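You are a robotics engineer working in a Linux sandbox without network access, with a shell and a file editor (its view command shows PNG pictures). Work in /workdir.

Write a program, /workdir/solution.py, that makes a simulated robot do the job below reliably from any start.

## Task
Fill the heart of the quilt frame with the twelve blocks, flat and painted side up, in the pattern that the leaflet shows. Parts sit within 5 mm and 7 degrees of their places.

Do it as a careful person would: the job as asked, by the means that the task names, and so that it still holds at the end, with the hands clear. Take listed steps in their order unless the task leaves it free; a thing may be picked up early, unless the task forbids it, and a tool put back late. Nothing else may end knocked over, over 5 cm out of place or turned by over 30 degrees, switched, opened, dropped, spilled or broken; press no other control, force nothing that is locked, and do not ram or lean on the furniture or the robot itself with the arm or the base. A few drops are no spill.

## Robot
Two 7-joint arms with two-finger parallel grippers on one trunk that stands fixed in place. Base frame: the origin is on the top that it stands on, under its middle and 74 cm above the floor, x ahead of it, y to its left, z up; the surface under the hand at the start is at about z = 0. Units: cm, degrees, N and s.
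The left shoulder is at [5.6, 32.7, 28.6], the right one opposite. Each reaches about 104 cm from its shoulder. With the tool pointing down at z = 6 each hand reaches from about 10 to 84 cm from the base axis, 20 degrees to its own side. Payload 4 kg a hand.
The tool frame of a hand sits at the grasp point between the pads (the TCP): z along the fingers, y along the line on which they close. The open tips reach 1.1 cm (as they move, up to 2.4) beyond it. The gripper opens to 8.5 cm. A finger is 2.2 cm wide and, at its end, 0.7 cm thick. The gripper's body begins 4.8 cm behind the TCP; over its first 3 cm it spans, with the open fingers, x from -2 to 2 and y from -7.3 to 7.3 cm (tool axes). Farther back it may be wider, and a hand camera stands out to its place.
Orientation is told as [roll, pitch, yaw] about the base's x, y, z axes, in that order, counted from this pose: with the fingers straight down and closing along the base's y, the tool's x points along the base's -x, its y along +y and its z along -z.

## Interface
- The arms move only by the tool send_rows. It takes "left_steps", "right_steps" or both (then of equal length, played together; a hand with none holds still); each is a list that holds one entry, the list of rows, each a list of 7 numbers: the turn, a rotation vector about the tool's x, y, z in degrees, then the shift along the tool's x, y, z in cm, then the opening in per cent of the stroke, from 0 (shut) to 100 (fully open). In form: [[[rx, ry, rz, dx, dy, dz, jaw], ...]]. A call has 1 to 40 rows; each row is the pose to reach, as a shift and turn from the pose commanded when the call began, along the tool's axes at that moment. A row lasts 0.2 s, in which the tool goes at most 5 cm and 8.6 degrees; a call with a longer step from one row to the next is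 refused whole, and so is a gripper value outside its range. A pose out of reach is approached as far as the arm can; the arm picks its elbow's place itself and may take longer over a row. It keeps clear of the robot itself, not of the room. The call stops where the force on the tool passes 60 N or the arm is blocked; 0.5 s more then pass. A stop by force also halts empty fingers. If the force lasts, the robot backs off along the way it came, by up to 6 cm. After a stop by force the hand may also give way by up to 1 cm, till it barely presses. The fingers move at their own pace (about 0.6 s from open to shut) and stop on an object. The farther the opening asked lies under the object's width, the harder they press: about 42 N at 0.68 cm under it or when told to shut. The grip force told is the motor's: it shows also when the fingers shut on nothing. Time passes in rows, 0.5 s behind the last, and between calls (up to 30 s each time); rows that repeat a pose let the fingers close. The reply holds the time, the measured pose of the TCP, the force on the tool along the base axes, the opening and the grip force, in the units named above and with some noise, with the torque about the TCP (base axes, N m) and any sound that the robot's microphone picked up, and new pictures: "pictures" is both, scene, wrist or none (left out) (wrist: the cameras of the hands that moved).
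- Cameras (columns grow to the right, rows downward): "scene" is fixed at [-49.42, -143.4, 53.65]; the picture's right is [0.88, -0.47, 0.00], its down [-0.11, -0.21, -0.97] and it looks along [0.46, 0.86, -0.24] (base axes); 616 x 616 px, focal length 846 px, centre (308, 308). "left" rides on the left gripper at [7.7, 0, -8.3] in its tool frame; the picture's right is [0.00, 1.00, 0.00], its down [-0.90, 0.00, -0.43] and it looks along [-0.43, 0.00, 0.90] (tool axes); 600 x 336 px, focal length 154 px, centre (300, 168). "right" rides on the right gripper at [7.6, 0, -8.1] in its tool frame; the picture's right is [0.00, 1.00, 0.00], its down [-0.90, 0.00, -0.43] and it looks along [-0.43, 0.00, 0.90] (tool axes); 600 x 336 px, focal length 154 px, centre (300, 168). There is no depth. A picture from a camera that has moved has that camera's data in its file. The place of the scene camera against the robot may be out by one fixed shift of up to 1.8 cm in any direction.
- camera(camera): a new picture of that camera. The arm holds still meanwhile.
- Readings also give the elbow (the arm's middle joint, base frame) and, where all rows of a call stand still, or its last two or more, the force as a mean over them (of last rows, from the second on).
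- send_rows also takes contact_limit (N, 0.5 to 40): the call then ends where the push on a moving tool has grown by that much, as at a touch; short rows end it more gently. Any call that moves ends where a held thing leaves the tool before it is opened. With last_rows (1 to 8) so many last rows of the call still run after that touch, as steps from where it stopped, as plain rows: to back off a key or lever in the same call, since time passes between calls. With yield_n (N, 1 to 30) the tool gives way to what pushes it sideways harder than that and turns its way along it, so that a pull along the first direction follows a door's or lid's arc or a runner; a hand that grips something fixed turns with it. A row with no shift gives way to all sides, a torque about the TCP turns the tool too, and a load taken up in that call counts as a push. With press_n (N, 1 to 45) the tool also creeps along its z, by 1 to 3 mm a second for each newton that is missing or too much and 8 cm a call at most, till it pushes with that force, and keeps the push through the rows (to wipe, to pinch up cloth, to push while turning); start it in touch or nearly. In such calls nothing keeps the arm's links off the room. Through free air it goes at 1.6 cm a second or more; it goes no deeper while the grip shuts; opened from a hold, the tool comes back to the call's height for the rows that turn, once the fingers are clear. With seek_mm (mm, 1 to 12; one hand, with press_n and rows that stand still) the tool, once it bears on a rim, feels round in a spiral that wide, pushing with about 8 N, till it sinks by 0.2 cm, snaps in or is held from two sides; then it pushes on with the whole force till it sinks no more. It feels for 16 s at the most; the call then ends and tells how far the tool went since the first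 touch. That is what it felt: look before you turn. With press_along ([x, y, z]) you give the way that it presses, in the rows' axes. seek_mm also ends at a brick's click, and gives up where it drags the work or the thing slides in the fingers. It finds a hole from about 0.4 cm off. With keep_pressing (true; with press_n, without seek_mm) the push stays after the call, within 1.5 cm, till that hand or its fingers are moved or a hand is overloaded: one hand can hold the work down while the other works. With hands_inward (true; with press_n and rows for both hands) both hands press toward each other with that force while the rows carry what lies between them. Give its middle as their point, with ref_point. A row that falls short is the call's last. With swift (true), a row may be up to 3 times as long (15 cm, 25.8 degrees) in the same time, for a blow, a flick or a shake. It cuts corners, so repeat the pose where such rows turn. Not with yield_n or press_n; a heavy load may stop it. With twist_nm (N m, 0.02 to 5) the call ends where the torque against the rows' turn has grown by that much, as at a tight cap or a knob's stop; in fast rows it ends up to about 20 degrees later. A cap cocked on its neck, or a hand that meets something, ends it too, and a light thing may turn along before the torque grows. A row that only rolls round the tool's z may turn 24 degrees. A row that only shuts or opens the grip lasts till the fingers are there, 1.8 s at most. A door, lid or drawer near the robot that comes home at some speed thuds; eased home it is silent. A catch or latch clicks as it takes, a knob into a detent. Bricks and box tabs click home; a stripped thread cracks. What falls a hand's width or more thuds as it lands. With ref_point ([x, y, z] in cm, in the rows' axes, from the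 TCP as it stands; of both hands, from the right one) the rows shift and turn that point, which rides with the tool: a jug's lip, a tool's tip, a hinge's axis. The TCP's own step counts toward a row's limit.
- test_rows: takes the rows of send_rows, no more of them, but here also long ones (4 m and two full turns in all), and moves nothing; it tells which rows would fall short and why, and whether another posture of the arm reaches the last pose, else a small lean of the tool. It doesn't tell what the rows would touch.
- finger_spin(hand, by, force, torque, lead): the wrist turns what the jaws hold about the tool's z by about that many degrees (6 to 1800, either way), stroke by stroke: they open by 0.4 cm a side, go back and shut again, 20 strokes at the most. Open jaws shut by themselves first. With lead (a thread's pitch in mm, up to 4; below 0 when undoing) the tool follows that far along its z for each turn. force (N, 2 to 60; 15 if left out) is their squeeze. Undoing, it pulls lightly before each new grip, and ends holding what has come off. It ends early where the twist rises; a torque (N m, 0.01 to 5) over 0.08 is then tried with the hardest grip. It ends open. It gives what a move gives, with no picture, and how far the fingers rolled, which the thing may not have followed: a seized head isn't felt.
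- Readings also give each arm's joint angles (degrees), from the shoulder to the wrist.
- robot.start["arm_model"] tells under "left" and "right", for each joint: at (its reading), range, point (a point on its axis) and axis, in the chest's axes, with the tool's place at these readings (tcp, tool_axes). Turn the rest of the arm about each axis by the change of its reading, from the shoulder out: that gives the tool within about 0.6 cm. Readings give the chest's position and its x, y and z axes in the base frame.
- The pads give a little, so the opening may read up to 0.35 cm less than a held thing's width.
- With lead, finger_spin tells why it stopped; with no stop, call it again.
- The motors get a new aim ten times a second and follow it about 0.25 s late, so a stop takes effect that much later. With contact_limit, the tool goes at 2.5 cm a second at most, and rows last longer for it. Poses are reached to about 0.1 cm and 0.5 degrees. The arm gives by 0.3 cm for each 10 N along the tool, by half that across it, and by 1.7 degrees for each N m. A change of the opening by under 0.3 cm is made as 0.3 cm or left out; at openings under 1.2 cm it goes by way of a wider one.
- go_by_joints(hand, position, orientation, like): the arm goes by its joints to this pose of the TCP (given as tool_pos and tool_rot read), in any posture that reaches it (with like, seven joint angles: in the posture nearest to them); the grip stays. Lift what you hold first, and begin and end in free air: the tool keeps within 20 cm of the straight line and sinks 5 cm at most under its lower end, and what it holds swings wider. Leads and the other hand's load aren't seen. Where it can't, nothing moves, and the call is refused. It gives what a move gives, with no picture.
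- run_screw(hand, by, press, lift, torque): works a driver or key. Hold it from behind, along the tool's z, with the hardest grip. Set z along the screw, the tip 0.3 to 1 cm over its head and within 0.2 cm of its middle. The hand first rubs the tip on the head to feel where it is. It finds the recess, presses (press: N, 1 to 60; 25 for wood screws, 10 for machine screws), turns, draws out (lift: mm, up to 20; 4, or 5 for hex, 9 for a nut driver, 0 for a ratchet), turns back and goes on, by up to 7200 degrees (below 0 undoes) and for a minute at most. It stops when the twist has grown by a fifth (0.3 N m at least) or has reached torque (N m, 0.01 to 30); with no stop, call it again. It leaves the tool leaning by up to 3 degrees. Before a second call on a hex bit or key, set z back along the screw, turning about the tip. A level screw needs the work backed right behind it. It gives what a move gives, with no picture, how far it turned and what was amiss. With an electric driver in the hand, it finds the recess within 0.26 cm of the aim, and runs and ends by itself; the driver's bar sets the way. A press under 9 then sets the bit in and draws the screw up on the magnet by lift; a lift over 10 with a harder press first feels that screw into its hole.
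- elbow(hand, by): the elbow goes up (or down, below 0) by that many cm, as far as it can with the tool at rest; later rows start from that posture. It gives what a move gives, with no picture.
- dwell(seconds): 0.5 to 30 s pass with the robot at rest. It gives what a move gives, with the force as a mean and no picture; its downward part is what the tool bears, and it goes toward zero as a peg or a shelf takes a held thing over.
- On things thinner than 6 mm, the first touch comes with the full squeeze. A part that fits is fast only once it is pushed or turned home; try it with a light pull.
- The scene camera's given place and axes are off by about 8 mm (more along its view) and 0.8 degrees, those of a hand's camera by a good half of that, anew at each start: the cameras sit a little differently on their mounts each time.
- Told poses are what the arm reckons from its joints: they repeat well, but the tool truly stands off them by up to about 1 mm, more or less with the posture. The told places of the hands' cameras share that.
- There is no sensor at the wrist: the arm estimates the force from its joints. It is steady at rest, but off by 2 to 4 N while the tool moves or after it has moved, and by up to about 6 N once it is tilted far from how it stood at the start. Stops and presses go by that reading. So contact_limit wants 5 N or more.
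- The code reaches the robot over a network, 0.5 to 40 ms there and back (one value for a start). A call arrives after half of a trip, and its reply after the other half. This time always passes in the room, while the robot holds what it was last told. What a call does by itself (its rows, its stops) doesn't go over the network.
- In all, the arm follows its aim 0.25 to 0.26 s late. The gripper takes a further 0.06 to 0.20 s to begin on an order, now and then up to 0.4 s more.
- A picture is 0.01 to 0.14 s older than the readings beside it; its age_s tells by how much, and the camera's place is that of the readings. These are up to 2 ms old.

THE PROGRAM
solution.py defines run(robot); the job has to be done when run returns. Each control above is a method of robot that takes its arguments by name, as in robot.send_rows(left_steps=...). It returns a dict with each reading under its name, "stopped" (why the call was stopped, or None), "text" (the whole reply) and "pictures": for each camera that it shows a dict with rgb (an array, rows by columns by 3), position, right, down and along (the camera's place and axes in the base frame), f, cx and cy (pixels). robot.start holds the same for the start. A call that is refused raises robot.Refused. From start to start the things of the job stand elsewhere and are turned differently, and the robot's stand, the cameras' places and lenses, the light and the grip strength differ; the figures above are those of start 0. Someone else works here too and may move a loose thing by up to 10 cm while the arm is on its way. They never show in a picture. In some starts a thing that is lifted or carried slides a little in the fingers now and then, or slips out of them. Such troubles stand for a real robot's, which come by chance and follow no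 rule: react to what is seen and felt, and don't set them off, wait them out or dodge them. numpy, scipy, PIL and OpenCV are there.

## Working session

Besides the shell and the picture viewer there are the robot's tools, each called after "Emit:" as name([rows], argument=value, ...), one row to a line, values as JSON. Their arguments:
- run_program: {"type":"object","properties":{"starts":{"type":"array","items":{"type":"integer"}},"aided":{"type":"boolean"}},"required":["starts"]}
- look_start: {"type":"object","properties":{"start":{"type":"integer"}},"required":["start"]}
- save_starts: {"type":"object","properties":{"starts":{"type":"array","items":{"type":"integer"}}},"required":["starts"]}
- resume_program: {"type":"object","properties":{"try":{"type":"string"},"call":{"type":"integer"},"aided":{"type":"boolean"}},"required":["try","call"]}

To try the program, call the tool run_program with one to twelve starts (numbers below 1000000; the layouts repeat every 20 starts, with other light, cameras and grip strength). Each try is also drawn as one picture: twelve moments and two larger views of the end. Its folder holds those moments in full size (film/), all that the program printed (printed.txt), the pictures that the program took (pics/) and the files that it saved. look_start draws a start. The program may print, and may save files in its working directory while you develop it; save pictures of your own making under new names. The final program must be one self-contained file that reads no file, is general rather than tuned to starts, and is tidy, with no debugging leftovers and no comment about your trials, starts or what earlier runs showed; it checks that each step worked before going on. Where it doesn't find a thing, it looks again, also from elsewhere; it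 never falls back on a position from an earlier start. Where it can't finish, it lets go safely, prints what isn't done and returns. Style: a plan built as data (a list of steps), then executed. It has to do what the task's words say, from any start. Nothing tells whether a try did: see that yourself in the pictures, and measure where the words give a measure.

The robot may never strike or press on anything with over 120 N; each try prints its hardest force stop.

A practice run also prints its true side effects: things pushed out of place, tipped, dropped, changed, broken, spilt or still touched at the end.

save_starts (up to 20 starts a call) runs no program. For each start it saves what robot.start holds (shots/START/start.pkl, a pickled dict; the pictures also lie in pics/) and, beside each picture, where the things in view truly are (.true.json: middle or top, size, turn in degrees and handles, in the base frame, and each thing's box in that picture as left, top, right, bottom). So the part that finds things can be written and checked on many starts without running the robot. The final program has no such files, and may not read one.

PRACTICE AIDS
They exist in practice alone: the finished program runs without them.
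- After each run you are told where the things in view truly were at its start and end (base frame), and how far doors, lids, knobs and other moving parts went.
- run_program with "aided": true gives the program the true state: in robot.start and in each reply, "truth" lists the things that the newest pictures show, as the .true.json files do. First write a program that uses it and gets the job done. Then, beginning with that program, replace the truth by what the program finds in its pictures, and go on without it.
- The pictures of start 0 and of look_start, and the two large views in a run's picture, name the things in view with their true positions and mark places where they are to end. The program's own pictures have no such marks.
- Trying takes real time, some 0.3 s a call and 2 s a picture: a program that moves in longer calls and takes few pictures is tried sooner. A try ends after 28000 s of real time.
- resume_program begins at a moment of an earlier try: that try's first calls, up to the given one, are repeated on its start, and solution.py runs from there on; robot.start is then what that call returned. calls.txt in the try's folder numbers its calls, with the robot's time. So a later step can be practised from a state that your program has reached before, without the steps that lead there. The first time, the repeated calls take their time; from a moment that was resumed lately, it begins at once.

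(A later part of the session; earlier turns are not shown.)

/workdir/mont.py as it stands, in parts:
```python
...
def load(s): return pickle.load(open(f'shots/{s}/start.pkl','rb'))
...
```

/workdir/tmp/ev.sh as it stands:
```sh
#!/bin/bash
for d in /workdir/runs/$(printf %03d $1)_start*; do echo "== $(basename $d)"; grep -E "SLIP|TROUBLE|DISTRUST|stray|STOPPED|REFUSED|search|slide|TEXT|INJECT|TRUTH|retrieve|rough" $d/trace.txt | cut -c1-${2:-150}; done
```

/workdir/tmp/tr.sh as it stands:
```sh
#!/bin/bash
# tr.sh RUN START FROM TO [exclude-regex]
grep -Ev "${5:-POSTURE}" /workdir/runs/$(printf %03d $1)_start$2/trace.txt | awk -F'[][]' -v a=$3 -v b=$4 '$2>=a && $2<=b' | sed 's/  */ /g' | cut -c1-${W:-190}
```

```bash
cd /workdir && tmp/ev.sh 17 210 | grep -v STOPPED | sed 's/  */ /g' | awk '/== 017_start5/{f=1} /== 017_start7/{f=0} !f'
```

```text
== 017_start1
[69] INJECTED DROP red square
[70] SLIPPED the red square block has left the fingers [32.33 0.5 ]
[76] rough [ 36.13 -3.39 2.58 179.44 2.45 66.58] borne 0.0 denied 0.0 edges 15.4 sunk 0.14 2644 [7.71 7.62]
[76] TRUTH {'centre': [36.1, -3.3, 3.5], 'yaw': -113.0, 'tilt': 180} found (array([36.14, -3.35, 3.48]), 177)
[76] stray red square [32.33 0.5 ] [ 36.13 -3.39 2.58 179.44 2.45 66.58]
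[76] retrieve right width 3.274112549695429 lean 30 to [22.4 -5.2 4.24 92. 0. 0. ] cost 1033
[96] rough [ 22.4 -5.12 1.59 -156.82 88.74 116.5 ] borne 7.9 denied 0.1 edges 15.5 sunk -0.09 2416 [14.49 14.4 ]
[96] TRUTH {'centre': [22.4, -4.3, 1.7], 'yaw': -178.0, 'tilt': 90} found (array([22.34, -4.22, 1.61]), 91)
[96] stray red square [22.43 -5.19] [ 22.4 -5.12 1.59 -156.82 88.74 116.5 ]
[96] retrieve left width 3.274112549695429 lean 16 to [ 42. -16. 4.92 0. 25. 0. ] cost 144
[114] TRUTH {'centre': [42.1, -16.1, 0.9], 'yaw': -91.0, 'tilt': 0} found None
[114] stray red square [ 41.95 -16.02] None
[167] INJECTED DROP white square
[168] SLIPPED the white square block has left the fingers [36.98 -2.26]
[174] rough [ 36.21 -1.8 4.38 0.14 1.31 -107.57] borne 9.7 denied 0.1 edges 15.3 sunk 0.11 3253 [17.2 17.11]
[174] TRUTH {'centre': [36.3, -1.8, 3.5], 'yaw': -108.0, 'tilt': 0} found (array([36.28, -1.8 , 3.56]), 0)
[174] stray white square [36.98 -2.26] [ 36.28 -1.8 4.46 0.13 0.34 -107.65]
[174] retrieve right width 3.2741125496954275 lean 0 to [ 22.4 -3.6 4.4 0. 0. -90. ] cost 23
[240] INJECTED DROP teal wide slant
[241] SLIPPED the teal wide slant block has left the fingers [ 43.79 -16.84]
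[245] TRUTH {'centre': [45.8, -14.0, 0.9], 'yaw': -107.0, 'tilt': 0} found None
[245] stray teal wide slant [ 43.79 -16.84] None
[277] SLIPPED the teal wide slant block has left the fingers [36.77 32.1 ]
[281] TRUTH {'centre': [36.4, 32.7, 0.9], 'yaw': -23.0, 'tilt': 0} found None
[281] stray teal wide slant [36.77 32.1 ] None
[292] INJECTED DROP teal wide slant
[293] SLIPPED the teal wide slant block has left the fingers [36.65 0.73]
[300] rough [ 33.32 -1.34 4.02 121.54 1.89 -30.63] borne 6.9 denied 0.1 edges 16.5 sunk 0.04 3738 [13.68 13.47]
[300] TRUTH {'centre': [33.7, -0.7, 4.5], 'yaw': -31.0, 'tilt': 122} found (array([33.72, -0.69, 4.49]), 122)
[300] stray teal wide slant [36.65 0.73] [ 33.32 -1.34 4.02 121.54 1.89 -30.63]
[300] retrieve right width 1.8 lean 51 to [ 38. -19.2 7.37 0. 45. 0. ] cost 427
[307] REFUSED go_by_joints it found no way there; nothing moved
[307] TROUBLE the right arm refuses a move: it found no way there; nothing moved
[307] TROUBLE there is no free spot for the teal wide slant block
[307] TROUBLE there is no free spot for the teal wide slant block
[307] TROUBLE there is no free spot for the teal wide slant block
[307] TROUBLE there is no free spot for the teal wide slant block
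[307] TROUBLE there is no free spot for the teal wide slant block
[307] TROUBLE there is no free spot for the teal wide slant block
[307] TROUBLE there is no free spot for the teal wide slant block
== 017_start7
[26] INJECTED DROP pink long wedge
[27] SLIPPED the pink long wedge block has left the fingers [14.19 52.43]
[33] rough [ 12.6 51.25 4.85 -1.57 -5.19 -162.1 ] borne 28.6 denied 0.2 edges 27.6 sunk 0.12 9571 [41.59 41.41]
[33] TRUTH {'centre': [12.6, 51.3, 3.9], 'yaw': -162.0, 'tilt': 6} found (array([12.48, 51.46, 4.01]), 6)
[33] stray pink long wedge [14.19 52.43] [ 12.63 51.27 4.89 -3.21 -4.88 -162.2 ]
[33] retrieve left width 3.2741125496954284 lean 35 to [ 19.6 13.2 4.4 0. 0. 180. ] cost 84
[80] INJECTED DROP pink long wedge
[81] SLIPPED the pink long wedge block has left the fingers [25.56 62.24]
[87] rough [ 25.06 62.21 5.39 2.96 -0.7 148.6 ] borne 31.4 denied 0.1 edges 26.4 sunk 0.01 11030 [44.36 44.02]
[87] TRUTH {'centre': [25.1, 62.3, 4.4], 'yaw': 149.0, 'tilt': 0} found (array([25.19, 62.31, 4.43]), 1)
[87] stray pink long wedge [25.56 62.24] [ 25.11 62.17 5.33 1.25 -0.08 148.63]
[87] retrieve left width 3.2741125496954284 lean 15 to [ 20. 12.8 4.4 0. 0. 180. ] cost 60
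[131] INJECTED DROP red square
[132] SLIPPED the red square block has left the fingers [14.88 50.07]
[138] rough [ 14.91 52.84 4.35 -1.26 0.32 -178.31] borne 9.7 denied 0.1 edges 16.2 sunk 0.14 3073 [17.69 17.59]
[138] TRUTH {'centre': [15.0, 52.9, 3.5], 'yaw': -179.0, 'tilt': 0} found (array([14.97, 52.93, 3.57]), 1)
[138] stray red square [14.88 50.07] [ 14.98 52.93 4.47 -0.42 -0.29 -178.47]
[138] retrieve left width 3.274112549695429 lean 15 to [32. 14.4 4.4 0. 0. 90. ] cost 85
[201] TEXT left hand out of reach, approached as far as the arm can: row 5 (row 5: joint 4 at its end (1 is at the shoulder); short by 0.7 cm and 1.0 degrees)
[202] INJECTED DROP white square
[203] SLIPPED the white square block has left the fingers [17.88 46.67]
[209] rough [ 14.43 49.59 4.85 19.39 -0.18 -143.76] borne 10.1 denied 0.0 edges 12.0 sunk 0.06 4498 [15.42 15.3 ]
[209] TRUTH {'centre': [14.6, 49.5, 4.1], 'yaw': -53.0, 'tilt': 20} found (array([14.61, 49.48, 4.07]), 20)
[209] stray white square [17.88 46.67] [ 14.38 49.69 4.92 19.7 2.86 -141.54]
[209] retrieve right width 3.2741125496954275 lean 25 to [ 22.4 5.6 4.4 0. 0. -90. ] cost 84
[304] INJECTED DROP teal wide slant
[305] SLIPPED the teal wide slant block has left the fingers [19.97 53.53]
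[311] rough [ 22.47 50.26 3.16 175.75 4.19 34.88] borne 3.0 denied 0.0 edges 15.1 sunk 0.02 3144 [9.74 9.58]
[311] TRUTH {'centre': [22.5, 50.3, 4.0], 'yaw': -145.0, 'tilt': 172} found (array([22.49, 50.35, 4.05]), 174)
[311] stray teal wide slant [19.97 53.53] [ 22.47 50.26 3.16 175.75 4.19 34.88]
[311] retrieve left width 3.27411254969543 lean 64 to [ 37.6 22.4 7.84 -0. -65. 90. ] cost 790
[328] TRUTH {'centre': [36.6, 27.2, 0.9], 'yaw': -97.0, 'tilt': 0} found None
[328] stray teal wide slant [37.57 22.4 ] None
[404] INJECTED DROP pink slim slant
[405] SLIPPED the pink slim slant block has left the fingers [13.5 44.6]
[412] rough [ 12.53 46.23 5.28 -0.79 0.98 168.86] borne 10.8 denied 0.1 edges 12.6 sunk 0.08 4256 [16.94 16.77]
[412] TRUTH {'centre': [12.6, 46.3, 4.4], 'yaw': 168.0, 'tilt': 0} found (array([12.44, 46.33, 4.43]), 1)
[412] stray pink slim slant [13.5 44.6] [ 12.45 46.35 5.33 1.16 -0.28 168.46]
[412] retrieve left width 2.2800000000000002 lean 45 to [ 36.4 23.2 4.4 0. 0. -90. ] cost 128
[454] INJECTED DROP pink slim slant
[455] SLIPPED the pink slim slant block has left the fingers [22.65 51.28]
[461] rough [ 22.73 51.34 6.24 5.25 -1.25 -178.87] borne 10.0 denied 0.2 edges 12.8 sunk 0.12 2777 [16.23 16.12]
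[461] TRUTH {'centre': [22.7, 51.4, 5.3], 'yaw': 1.0, 'tilt': 0} found (array([22.83, 51.33, 5.39]), 2)
[461] stray pink slim slant [22.65 51.28] [ 22.83 51.35 6.29 1.72 0.16 -178.41]
[461] retrieve left width 2.2800000000000002 lean 15 to [ 36.4 23.2 4.4 0. 0. 180. ] cost 42
```

```bash
cd /workdir && tmp/ev.sh 17 170 | grep -v STOPPED | sed 's/  */ /g' | awk '/== 017_start5/{f=1} /== 017_start7/{f=0} f' | grep -v "stray \|SLIPPED" | head -75
```

```text
== 017_start5
[51] INJECTED DROP pink long wedge
[60] rough [ 28.03 32.46 5.06 -10.37 -10.85 -106.3 ] borne 25.8 denied 0.2 edges 19.8 sunk 0.25 11306 [34.25 33.89]
[60] TRUTH {'centre': [27.9, 32.3, 4.4], 'yaw': -106.0, 'tilt': 16} found (array([27.74, 32.36, 4.51]), 16)
[60] retrieve right width 3.2741125496954284 lean 11 to [35.2 9.2 4.4 0. 0. 0. ] cost 33
[101] INJECTED DROP red square
[112] rough [ 24.36 27.86 6.21 0.07 -3.55 -168.14] borne 10.6 denied 0.1 edges 9.3 sunk 0.13 3383 [15.1 15.01]
[112] TRUTH {'centre': [24.3, 27.8, 5.3], 'yaw': 11.0, 'tilt': 0} found (array([24.39, 27.9 , 5.36]), 0)
[112] retrieve right width 3.274112549695429 lean 0 to [ 33.2 11.6 4.4 0. 0. 180. ] cost 19
[153] INJECTED DROP white square
[164] rough [ 26.63 32.81 6.16 1.97 -0.16 -54.03] borne 10.0 denied 0.2 edges 12.3 sunk 0.15 4200 [15.88 15.55]
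[164] TRUTH {'centre': [26.5, 32.8, 5.3], 'yaw': -51.0, 'tilt': 0} found (array([26.59, 32.75, 5.36]), 0)
[164] retrieve right width 3.2741125496954275 lean 15 to [33.2 11.6 4.4 0. 0. 0. ] cost 25
[229] INJECTED DROP red square
[238] rough [ 28.63 34.02 6.18 -1.22 1.13 -16.23] borne 10.1 denied 0.2 edges 7.8 sunk 0.11 4652 [13.78 13.7 ]
[238] TRUTH {'centre': [28.6, 34.0, 5.3], 'yaw': -107.0, 'tilt': 0} found (array([28.67, 34.03, 5.35]), 0)
[238] retrieve right width 3.274112549695429 lean 15 to [ 33.2 11.6 4.4 0. 0. -90. ] cost 30
[279] INJECTED DROP teal wide slant
[288] rough [ 33.26 26.4 4.81 -42.61 -0.12 -122.45] borne 14.1 denied 0.3 edges 17.9 sunk 0.18 6142 [21.76 21.35]
[288] TRUTH {'centre': [32.7, 26.6, 4.3], 'yaw': -122.0, 'tilt': 42} found (array([32.66, 26.63, 4.32]), 43)
[290] slide left [32.66 26.63 5.55] [0. 0. 0.] [1.5 0. 0. ] lean 12 [-20. 27. -34. 126. 10. 40. 130.]
[303] rough [32.27 26.59 4.82 0.19 -6.21 48.74] borne 18.5 denied 0.3 edges 12.3 sunk 0.12 7022 [23.74 23.53]
[303] TRUTH {'centre': [32.4, 26.6, 4.0], 'yaw': -131.0, 'tilt': 7} found (array([32.4 , 26.66, 4.05]), 6)
[305] slide right [32.4 26.66 4.95] [0. 0. 0.] [-1.56 -1.21 0. ] lean 0 [ 66. 58. -0. 52. 0. 70. -111.]
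[327] INJECTED DROP teal wide slant
[334] rough [ 32.63 35.6 4.69 -16.7 -0.54 -49.16] borne 17.7 denied 0.2 edges 15.5 sunk 0.15 6782 [24.76 24.6 ]
[334] TRUTH {'centre': [32.5, 35.4, 3.9], 'yaw': 130.0, 'tilt': 18} found (array([32.42, 35.34, 3.99]), 19)
[336] slide left [32.42 35.34 4.95] [0. 0. 0.] [-0.82 0.17 0. ] lean 12 [-12. 23. 0. 129. -10. 39. 156.]
[357] INJECTED DROP red short wedge
[364] rough [ 34.49 10.02 0. -178.9 1.4 150.9 ] borne 17.1 denied 0.0 edges 23.0 sunk 0.08 4897 [28.53 28.44]
[364] TRUTH {'centre': [33.1, 10.9, 0.9], 'yaw': 151.0, 'tilt': 180} found (array([33.58, 10.34, 0.88]), 178)
[364] retrieve left width 3.2741125496954284 lean 29 to [ 48.4 -14.8 7.54 180. 88. 90. ] cost 1060
[384] rough [ 50.43 -13.98 2.19 -91.46 44. -171.26] borne 13.6 denied 0.1 edges 19.3 sunk 0.00 3589 [21.97 15.9 ]
[384] TRUTH {'centre': [49.1, -13.3, 1.2], 'yaw': -171.0, 'tilt': 90} found (array([ 49.49, -13.22, 1.69]), 91)
[384] retrieve right width 1.8 lean 16 to [37.2 4. 7.37 -0. 45. 90. ] cost 283
[402] rough [ 35.51 4.61 2.23 -91.26 46.07 51.78] borne 13.0 denied 0.1 edges 17.4 sunk 0.04 4184 [20.47 14.31]
[402] TRUTH {'centre': [36.9, 4.9, 1.2], 'yaw': 52.0, 'tilt': 90} found (array([36.7 , 4.67, 1.7 ]), 91)
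[402] retrieve right width 1.8 lean 14 to [22.8 8.4 7.37 -0. 45. 90. ] cost 280
[419] rough [ 18.8 10.19 0. -179.19 2.03 2.05] borne 17.2 denied 0.0 edges 23.1 sunk 0.14 6252 [28.7 28.52]
[419] TRUTH {'centre': [20.4, 10.2, 0.9], 'yaw': 1.0, 'tilt': 180} found (array([19.76, 10.39, 0.87]), 178)
[419] retrieve right width 3.2741125496954284 lean 28 to [ 34. 8. 7.54 180. 88. 180. ] cost 1063
[426] REFUSED go_by_joints it found no way there; nothing moved
[426] TROUBLE the right arm refuses a move: it found no way there; nothing moved
[437] rough [ 26.4 8.92 -0.07 -179.48 0.32 1.65] borne 16.8 denied 0.0 edges 23.2 sunk 0.09 6157 [28.34 28.19]
[437] TRUTH {'centre': [27.9, 8.9, 0.9], 'yaw': 2.0, 'tilt': 180} found (array([27.33, 9.12, 0.82]), 179)
[437] retrieve right width 3.2741125496954284 lean 30 to [ 50.8 -6.8 7.54 180. 88. -90. ] cost 1095
[455] rough [ 48.21 -7.51 2.26 -90.66 45.81 7.17] borne 12.0 denied 0.0 edges 16.5 sunk -0.01 3351 [18.98 16.79]
[455] TRUTH {'centre': [49.4, -8.3, 1.2], 'yaw': 7.0, 'tilt': 90} found (array([49.1 , -8.3 , 1.73]), 90)
[455] retrieve right width 1.8 lean 14 to [37.2 4. 7.37 -0. 45. 90. ] cost 283
[473] rough [ 33.5 5.72 -0.06 179.98 0.93 8.68] borne 17.2 denied 0.0 edges 23.4 sunk 0.13 5105 [28.83 28.62]
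[473] TRUTH {'centre': [35.1, 5.9, 0.9], 'yaw': 9.0, 'tilt': 180} found (array([34.41, 6.04, 0.83]), 179)
[473] retrieve left width 3.2741125496954284 lean 29 to [ 48.4 -14.8 7.54 180. 88. 180. ] cost 1080
[494] rough [ 47.57 -12.47 2.12 -90.64 44.19 -83.87] borne 13.2 denied 0.0 edges 16.9 sunk 0.07 3865 [20.55 14.61]
[494] TRUTH {'centre': [46.8, -13.7, 1.2], 'yaw': -84.0, 'tilt': 90} found (array([ 46.77, -13.36, 1.61]), 90)
[494] retrieve right width 1.8 lean 16 to [ 37.2 4. 7.37 0. 45. -90. ] cost 291
[510] rough [ 38.9 4.26 2.28 -90.58 44.82 -128.5 ] borne 13.1 denied 0.2 edges 19.9 sunk -0.09 4210 [21.65 16.8 ]
[510] TRUTH {'centre': [37.4, 3.9, 1.2], 'yaw': -128.0, 'tilt': 90} found (array([37.7 , 4.2 , 1.76]), 90)
[510] retrieve left width 1.8 lean 15 to [ 23.6 8.4 7.37 0. 45. 180. ] cost 290
[530] rough [ 22.97 6.43 2.27 -91.17 43.64 143.75] borne 12.9 denied 0.1 edges 19.2 sunk -0.08 5186 [21.14 14.32]
[530] TRUTH {'centre': [22.6, 7.8, 1.2], 'yaw': 144.0, 'tilt': 90} found (array([22.85, 7.63, 1.77]), 91)
[530] retrieve right width 1.8 lean 16 to [ 51.2 -6.8 7.37 0. 45. -90. ] cost 291
[549] rough [ 52.72 -6.59 2.25 -91.26 44.95 -120.22] borne 13.3 denied 0.2 edges 19.5 sunk -0.06 3862 [21.67 16.65]
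[549] TRUTH {'centre': [51.3, -7.3, 1.2], 'yaw': -119.0, 'tilt': 90} found (array([51.54, -6.82, 1.74]), 91)
[549] retrieve right width 1.8 lean 1 to [30.4 8.4 7.37 -0. 45. 90. ] cost 291
[565] TRUTH {'centre': [31.1, 8.3, 0.9], 'yaw': 88.0, 'tilt': 0} found None
[610] TROUBLE the left red short wedge block meets something on its way in
[631] DISTRUST right teal wide slant
[631] TROUBLE a block in the frame lies amiss
[644] rough [ 31.12 26.03 4.42 0.74 -0.28 -136.59] borne 18.4 denied 0.5 edges 2.6 sunk 0.07 7439 [19.24 19.1 ]
[644] TRUTH {'centre': [31.1, 25.9, 3.5], 'yaw': -136.0, 'tilt': 0} found (array([31.09, 25.85, 3.61]), 2)
[646] slide right [31.09 25.85 4.51] [0. 0. 0.] [ 0.01 -0.23 0. ] lean 0 [ 67. 56. -0. 56. 0. 67. -127.]
[677] TROUBLE the left red short wedge block meets something on its way in
[701] TROUBLE the left red short wedge block meets something on its way in
[725] TROUBLE the left red short wedge block meets something on its way in
[775] INJECTED DROP pink slim slant
```

```bash
cd /workdir && tmp/ev.sh 17 170 | grep -v STOPPED | sed 's/  */ /g' | awk '/== 017_start5/{f=1} /== 017_start7/{f=0} f' | grep -v "stray \|SLIPPED" | sed -n '76,100p'; echo ...; tmp/tr.sh 17 5 585 612 'POSTURE' | cut -c1-200
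```

```text
[782] rough [ 44.59 36.11 -0.07 179.86 -0.48 -103.72] borne 8.5 denied 0.0 edges 15.1 sunk 0.09 2341 [16.06 15.95]
[782] TRUTH {'centre': [44.7, 36.1, 0.9], 'yaw': 77.0, 'tilt': 180} found (array([44.6 , 36.12, 0.83]), 180)
[784] slide left [44.6 36.12 1.73] [0. 0. 0.] [-4. 6.93 0. ] lean 0 [ 16. 31. 29. 116. -23. 39. -152.]
[796] rough [ 41.51 42.15 -0.04 -179.13 0.28 -101.94] borne 11.9 denied 0.0 edges 18.1 sunk 0.07 3328 [20.94 20.76]
[796] TRUTH {'centre': [41.6, 42.1, 0.9], 'yaw': 78.0, 'tilt': 180} found (array([41.5 , 42.15, 0.86]), 179)
[797] slide left [41.5 42.15 1.76] [0. 0. 0.] [-1.04 3.86 0. ] lean 0 [-15. 27. -0. 119. 0. 34. 150.]
[809] rough [ 40.56 45.57 -0.09 -177.94 -1.14 78.87] borne 11.3 denied 0.0 edges 18.1 sunk 0.14 3408 [20.25 20.13]
[809] TRUTH {'centre': [40.7, 45.5, 0.9], 'yaw': 79.0, 'tilt': 180} found (array([40.59, 45.55, 0.81]), 178)
[809] retrieve left width 2.2800000000000002 lean 29 to [ 36.8 10. 6.05 -180. -88. 90. ] cost 1100
[827] rough [ 41.94 8.64 1. -91.26 0.17 -9.47] borne 10.7 denied 0.2 edges 16.6 sunk -0.01 4645 [18.66 18.42]
[827] TRUTH {'centre': [41.8, 7.7, 1.2], 'yaw': -10.0, 'tilt': 90} found (array([41.79, 7.75, 1.02]), 91)
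[827] retrieve right width 1.8 lean 45 to [ 37.2 -4.4 6.32 0. 45. -90. ] cost 560
[848] rough [ 34.27 -4.06 1.02 -90.15 -1.15 141.74] borne 11.4 denied 0.1 edges 18.0 sunk -0.01 3099 [20.14 19.97]
[848] TRUTH {'centre': [34.8, -3.4, 1.2], 'yaw': -39.0, 'tilt': 90} found (array([34.83, -3.36, 1.02]), 90)
[848] retrieve right width 1.8 lean 44 to [ 43.6 -13.2 6.32 0. -45. 180. ] cost 525
[864] rough [ 42.03 -17. 1.03 -91.49 -2.07 -148.06] borne 11.3 denied 0.1 edges 17.1 sunk -0.00 2823 [19.5 19.38]
[864] TRUTH {'centre': [41.5, -16.3, 1.2], 'yaw': 31.0, 'tilt': 90} found (array([ 41.55, -16.24, 1.06]), 91)
[864] retrieve left width 1.8 lean 43 to [ 39.2 -3.6 6.32 0. -45. -90. ] cost 544
[884] rough [ 42.62 -5.77 1.01 -92.58 -1.32 -41.25] borne 12.1 denied 0.1 edges 17.5 sunk 0.01 3389 [20.53 20.4 ]
[884] TRUTH {'centre': [42.1, -6.4, 1.2], 'yaw': 138.0, 'tilt': 90} found (array([42.02, -6.44, 1.05]), 93)
[884] retrieve right width 1.8 lean 44 to [ 36.8 5.6 6.32 0. -45. 0. ] cost 553
[904] rough [ 38.16 10.82 0.97 92.44 0.69 -156.27] borne 11.5 denied 0.1 edges 17.5 sunk 0.03 4149 [19.9 19.8]
[904] TRUTH {'centre': [38.5, 9.9, 1.2], 'yaw': -157.0, 'tilt': 90} found (array([38.52, 9.99, 1.01]), 92)
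[904] retrieve right width 1.8 lean 31 to [ 36.4 -2.8 6.49 -0. -65. 90. ] cost 680
[923] rough [ 31.78 -2.14 0.99 -91.28 -0.47 150.18] borne 10.3 denied 0.2 edges 17.0 sunk 0.01 2725 [18.51 18.39]
...
[586] frame [-0.02 -0. -0.01 -0.03 0.02 -0.01] doubt [0.01 0. 0.02] agree 0.95 350
[586] laid right pink long wedge [-0.05 0.08] yaw 0.2 change [ 0.03 -0.03 -0.42] agree 0.95 61 doubt 0.028
[586] laid left pink long wedge [-0.08 0.12] yaw 0.1 change [ 0.01 -0.01 -0.03] agree 0.99 122 doubt 0.015
[586] laid middle red square [-0.02 -0.04] yaw -0.3 change [ 0.05 -0.04 -0.08] agree 0.86 44 doubt 0.022
[586] laid right white square [-0.04 -0.05] yaw 0.4 change [-0.03 -0.08 -0.47] agree 1.00 44 doubt 0.013
[586] laid left white square [-0.1 -0.03] yaw 0.2 change [ 0. -0. -0.02] agree 1.00 53 doubt 0.016
[586] laid middle red square [ 0.02 -0.11] yaw 0.8 change [ 0.01 0. -0.49] agree 1.00 51 doubt 0.012
[586] laid right teal wide slant [-0.34 0.15] yaw 0.5 change [-0.12 -0.17 -2.92] agree 0.97 69 doubt 0.014
[586] laid left teal wide slant [ 0.06 -0.03] yaw 0.7 change [ 0.06 -0.03 0.66] agree 0.48 113 doubt 0.023
[586] laid right red short wedge [-0.22 0.06] yaw 0.4 change [-0.06 0.14 0.28] agree 0.96 54 doubt 0.013
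[586] fetch red short wedge left lean 10 cost 99 [ 45. 45. 0. 81. -10. 60. -51.] [ -1. 23. 0. 128. 13. 36. 38.]
[592] block red short wedge [39.47 -7.17 11.61] off [-0.09 0.01 0.02] agree 1.00 44 doubt [0.02 0.01 0.28]
[595] gripped 3.31 [ 0. 0.02 0. -0.1 0.1 0.01]
[599] frame [ 0.06 -0.13 -0.01 0.02 0.03 0.03] doubt [0.01 0.01 0.03] agree 0.98 226
[599] load [ 0.02 -0. -0.08 -0.01 -0.03 -0.08] agree 1.00 29
[599] laid right pink long wedge [-0.02 0.15] yaw -0.2 change [ 0.03 0.07 -0.39] agree 0.98 125 doubt 0.017
[599] laid left pink long wedge [-0.04 0.11] yaw -0.6 change [ 0.03 -0.01 -0.7 ] agree 0.98 64 doubt 0.030
[599] laid middle red square [0.03 0.06] yaw -0.4 change [ 0.05 0.11 -0.05] agree 0.79 42 doubt 0.019
[599] laid right white square [-0.04 -0.02] yaw 0.2 change [-0. 0.03 -0.17] agree 1.00 53 doubt 0.016
[599] laid left white square [-0.1 -0.02] yaw 0.4 change [0.01 0.01 0.21] agree 1.00 40 doubt 0.017
[599] laid middle red square [ 0.01 -0.1 ] yaw 1.1 change [-0.01 0.01 0.26] agree 0.86 51 doubt 0.013
[599] laid right teal wide slant [-0.36 0.17] yaw 0.4 change [-0.02 0.01 -0.05] agree 0.98 123 doubt 0.014
[599] laid left teal wide slant [ 0.06 -0.06] yaw -1.6 change [ 0.06 -0.06 -1.55] agree 0.54 46 doubt 0.034
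[599] laid right red short wedge [-0.21 0.06] yaw 0.8 change [ 0.01 -0. 0.41] agree 1.00 83 doubt 0.012
[601] STOPPED send_rows stopped in row 5 (left hand): the force on the tool changed by as much as was asked; the commanded pose now lies on the row's line, as far along as the tool got
[601] insert left red short wedge bite 0.47 height 0.55 miss [ 0. 0.6 1.11 -0.14 -0.13 0.03] stopped in row 5 (left hand): the force on the tool changed by as much as was asked; the commande
[603] frame [-0.05 0.03 -0. 0.04 0.01 0.04] doubt [0.01 0.01 0.03] agree 0.97 229
[603] load [ 0. -0. -0. -0.01 0.09 -0.06] agree 1.00 29
[603] laid right pink long wedge [-0.02 0.15] yaw -0.2 change [ 0. -0. -0.01] agree 0.98 125 doubt 0.017
[603] laid left pink long wedge [-0.05 0.11] yaw -0.4 change [-0.01 0. 0.14] agree 0.98 65 doubt 0.029
[603] laid middle red square [0.05 0.08] yaw -0.5 change [ 0.01 0.02 -0.14] agree 0.74 42 doubt 0.020
[603] laid right white square [-0.04 -0.02] yaw 0.1 change [-0. -0. -0.06] agree 1.00 53 doubt 0.017
[603] laid left white square [-0.1 -0.02] yaw 0.4 change [-0. -0. 0.04] agree 1.00 40 doubt 0.017
[603] laid middle red square [ 0.01 -0.1 ] yaw 0.8 change [ 0. -0. -0.31] agree 0.88 51 doubt 0.013
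[603] laid right teal wide slant [-0.35 0.18] yaw 0.4 change [ 0.01 0.01 -0.03] agree 0.99 123 doubt 0.014
[603] laid left teal wide slant [ 0.03 -0.08] yaw -1.8 change [ 0.03 -0.08 -1.78] agree 0.54 50 doubt 0.037
[603] laid right red short wedge [-0.21 0.06] yaw 0.8 change [ 0. -0. -0.03] agree 1.00 82 doubt 0.012
[605] STOPPED send_rows stopped in row 5 (left hand): the force on the tool changed by as much as was asked; the commanded pose now lies on the row's line, as far along as the tool got
[605] insert left red short wedge bite 0.47 height 0.55 miss [-0.02 0.76 1.02 -0.15 -0.02 -0.07] stopped in row 5 (left hand): the force on the tool changed by as much as was asked; the comm
[607] frame [ 0.03 -0.04 -0.03 -0.05 0.01 0. ] doubt [0.01 0.01 0.03] agree 0.96 228
[607] load [ 0.02 0.01 -0.01 -0.01 0.98 -0.12] agree 1.00 30
[607] laid right pink long wedge [-0.03 0.16] yaw -0.2 change [-0.01 0. -0. ] agree 0.99 126 doubt 0.017
[607] laid left pink long wedge [-0.06 0.11] yaw -0.4 change [-0.01 0.01 0. ] agree 0.99 67 doubt 0.029
[607] laid middle red square [-0.02 0.02] yaw -0.5 change [-0.06 -0.06 -0.03] agree 1.00 42 doubt 0.020
[607] laid right white square [-0.04 -0.02] yaw 0.5 change [0. 0.01 0.35] agree 1.00 53 doubt 0.017
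[607] laid left white square [-0.1 -0.02] yaw 0.3 change [-0.01 0. -0.16] agree 1.00 41 doubt 0.017
[607] laid middle red square [ 0.01 -0.09] yaw 0.7 change [-0. 0.01 -0.07] agree 0.94 51 doubt 0.014
[607] laid right teal wide slant [-0.35 0.16] yaw 0.4 change [ 0. -0.01 -0.01] agree 0.99 123 doubt 0.014
[607] laid left teal wide slant [ 0.01 -0.08] yaw -1.9 change [ 0.01 -0.08 -1.94] agree 0.51 53 doubt 0.036
[607] laid right red short wedge [-0.2 0.07] yaw 0.8 change [ 0. 0.01 -0.06] agree 1.00 81 doubt 0.013
[609] STOPPED send_rows stopped in row 5 (left hand): the force on the tool changed by as much as was asked; the commanded pose now lies on the row's line, as far along as the tool got
[609] insert left red short wedge bite 0.45 height 0.53 miss [-0.08 0.2 1.13 0.3 -0.09 -0.16] stopped in row 5 (left hand): the force on the tool changed by as much as was asked; the command
[610] TROUBLE the left red short wedge block meets something on its way in
[612] set down red short wedge [33.64 8.39 1.89 0.08 -0.15 -0.17]
```

View /workdir/runs/017_start5/film.png

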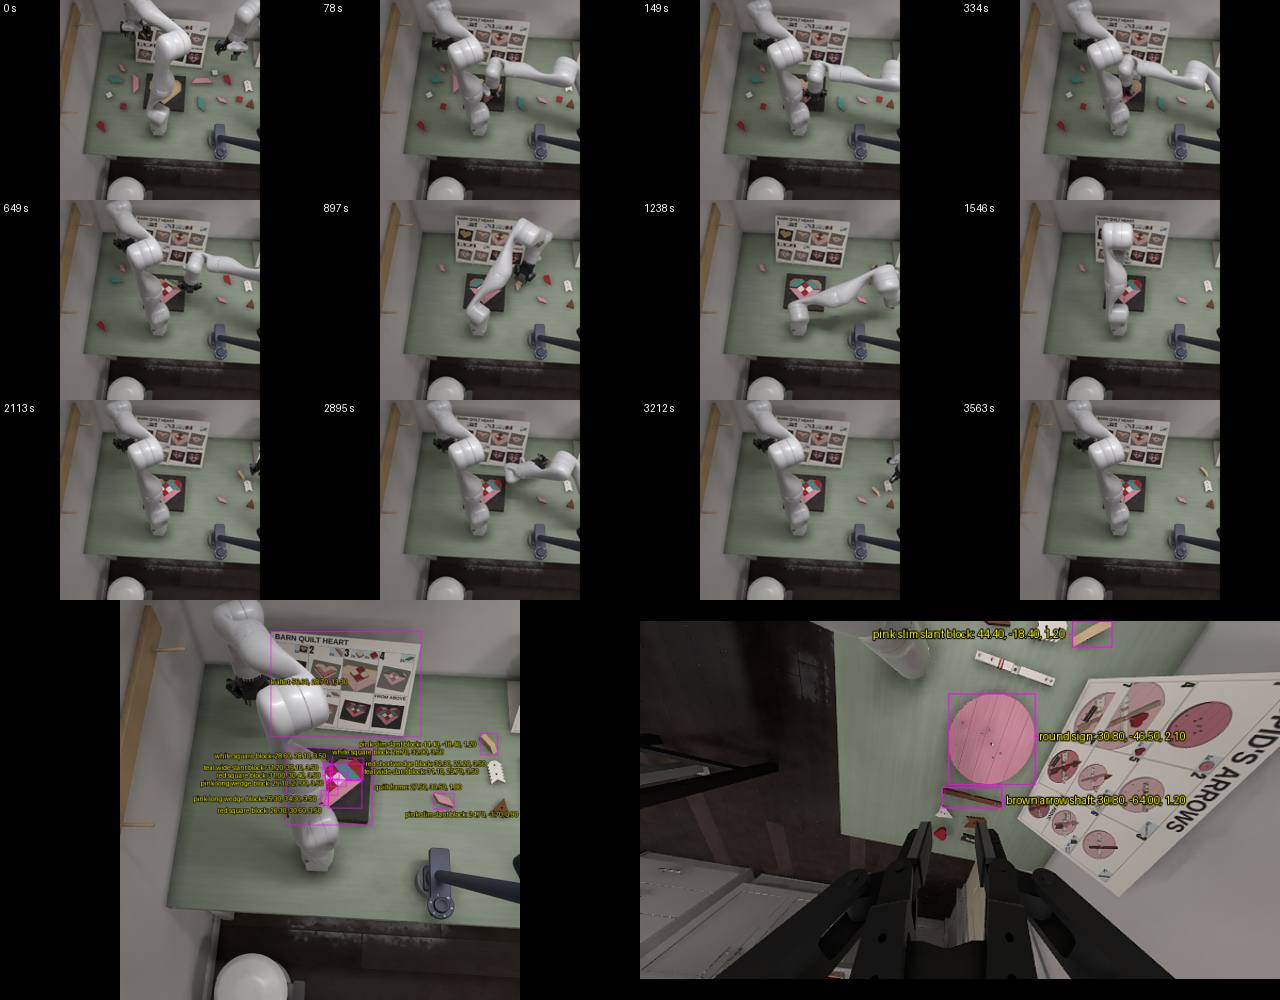

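```bash
cd /workdir && cat > tmp/q2.py <<'E'
import pickle,numpy as np
np.set_printoptions(precision=1,suppress=True,linewidth=220)
import glob
for f in sorted(glob.glob('/workdir/runs/01[3-7]_*/log.pkl')):
    st,log=pickle.load(open(f,'rb'))
    for i,(n,kw,rep) in enumerate(log):
        if isinstance(rep,str):
            side=kw['hand']; p=[l for l in log[:i] if not isinstance(l[2],str) and side+'_tool_pos' in l[2]][-1][2]
            print(f[14:-8],i,side,rep[:60]); print('   from',p[side+'_tool_pos'],p[side+'_tool_rot'],p[side+'_joint angles']); print('   to  ',np.array(kw['position']),np.array(kw['orientation']),np.array(kw['like']))
st,log=pickle.load(open('/workdir/runs/017_start5/log.pkl','rb'))
print(st['arm_model']['left']['range'])
for i in (345,585,598,630,660,700,740,770):
    while log[i][0]!='camera': i+=1
    print(i,[(t['name'][:9],t['centre'],t['yaw']) for t in log[i][2]['truth'] if t['name'].startswith(('teal','red sh')) and t['centre'][2]>3])
E
python3 tmp/q2.py; tmp/tr.sh 17 5 334 350 'POSTURE|pink|square' | cut -c1-170
```

```text
017_start1 306 right it found no way there; nothing moved
   from [30.6, -0.54, 10.2] [39.9, -35.4, -57.5] [87.5, 40.9, -2.0, 128.2, 80.6, 53.7, -28.5]
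   to   [ 35.4 -16.4  11.8] [-54.7  30.   54.7] [ 70.   47.3   0.1 114.1  48.6  71.5 141.3]
017_start5 425 right it found no way there; nothing moved
   from [17.66, 10.08, 8.92] [0.7, -27.8, 1.7] [93.5, 36.4, -0.1, 109.9, 43.5, 42.9, 53.4]
   to   [31.1  8.  11.9] [   0.   58. -180.] [  91.5   45.9    0.   113.9   76.5   60.6 -156.7]
[[-175.0, 175.0], [-126.0, 126.0], [-175.0, 175.0], [2.0, 145.0], [-175.0, 175.0], [-117.0, 117.0], [-175.0, 175.0]]
345 [('teal wide', [31.9, 35.4, 3.5], 131.0), ('teal wide', [31.3, 25.8, 3.5], -133.0)]
585 [('teal wide', [31.9, 35.4, 3.5], 131.0), ('teal wide', [31.1, 25.9, 3.5], -136.0), ('red short', [32.3, 22.2, 3.5], -136.0)]
598 [('teal wide', [31.9, 35.4, 3.5], 131.0), ('teal wide', [31.1, 25.9, 3.5], -136.0), ('red short', [32.8, 38.7, 6.6], -47.0), ('red short', [32.3, 22.2, 3.5], -136.0)]
630 [('teal wide', [31.9, 35.4, 3.5], 131.0), ('teal wide', [31.1, 25.9, 3.5], -136.0), ('red short', [32.9, 39.0, 6.7], -47.0), ('red short', [32.3, 22.2, 3.5], -136.0)]
665 [('teal wide', [31.9, 35.4, 3.5], 131.0), ('teal wide', [31.1, 25.7, 3.5], -137.0), ('red short', [32.7, 38.7, 6.6], -47.0), ('red short', [32.3, 22.2, 3.5], -136.0)]
707 [('teal wide', [32.0, 35.4, 3.5], 131.0), ('teal wide', [31.1, 25.7, 3.5], -137.0), ('red short', [32.3, 22.2, 3.5], -136.0)]
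740 [('teal wide', [31.9, 35.4, 3.5], 131.0), ('teal wide', [31.1, 25.7, 3.5], -137.0), ('red short', [32.6, 38.7, 6.6], -46.0), ('red short', [32.3, 22.2, 3.5], -136.0)]
777 [('teal wide', [31.2, 35.1, 3.5], 133.0), ('teal wide', [31.1, 25.7, 3.5], -136.0), ('red short', [32.6, 38.8, 3.5], -46.0), ('red short', [32.3, 22.2, 3.5], -136.0)]
[334] frame [ 0.04 -0.02 0.01 -0.09 -0.06 -0.05] doubt [0.01 0. 0.02] agree 0.95 315
[334] rough [ 32.63 35.6 4.69 -16.7 -0.54 -49.16] borne 17.7 denied 0.2 edges 15.5 sunk 0.15 6782 [24.76 24.6 ]
[334] refined [ 32.63 35.6 4.69 -16.7 -0.54 -49.16] [ 32.63 35.59 4.79 -19.21 0.2 -49.82] [0.94 0.95 0.99] [0.01 0.01 0.03 0.41 0.2 0.1 ]
[334] TRUTH {'centre': [32.5, 35.4, 3.9], 'yaw': 130.0, 'tilt': 18} found (array([32.42, 35.34, 3.99]), 19)
[334] stray teal wide slant [29.94 33.83] [ 32.65 35.53 4.84 -19.21 0.2 -49.82]
[336] slide left [32.42 35.34 4.95] [0. 0. 0.] [-0.82 0.17 0. ] lean 12 [-12. 23. 0. 129. -10. 39. 156.]
[338] press -0.10 False
[340] slid [-0.77 0.16 -0.35]
[343] press -0.07 False
[346] frame [ 0. -0.01 0.01 -0.04 -0.04 0.06] doubt [0.01 0. 0.02] agree 1.00 295
[346] laid right teal wide slant [-0.18 0.25] yaw 3.2 change [-0.18 0.25 3.22] agree 0.94 88 doubt 0.011
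[346] laid left teal wide slant [-0.01 -0.14] yaw -1.7 change [-0.01 -0.14 -1.71] agree 0.58 48 doubt 0.031
[346] fetch red short wedge left lean 0 cost 182 [ -66. 26. 33. 125. -25. 35. -119.] [ -8. 25. -36. 131. 28. 31. 87.]
[349] block red short wedge [ 5.53 66.77 -123.37] off [0.08 0. 0.82] agree 0.98 52 doubt [0.02 0.01 0.25]
```

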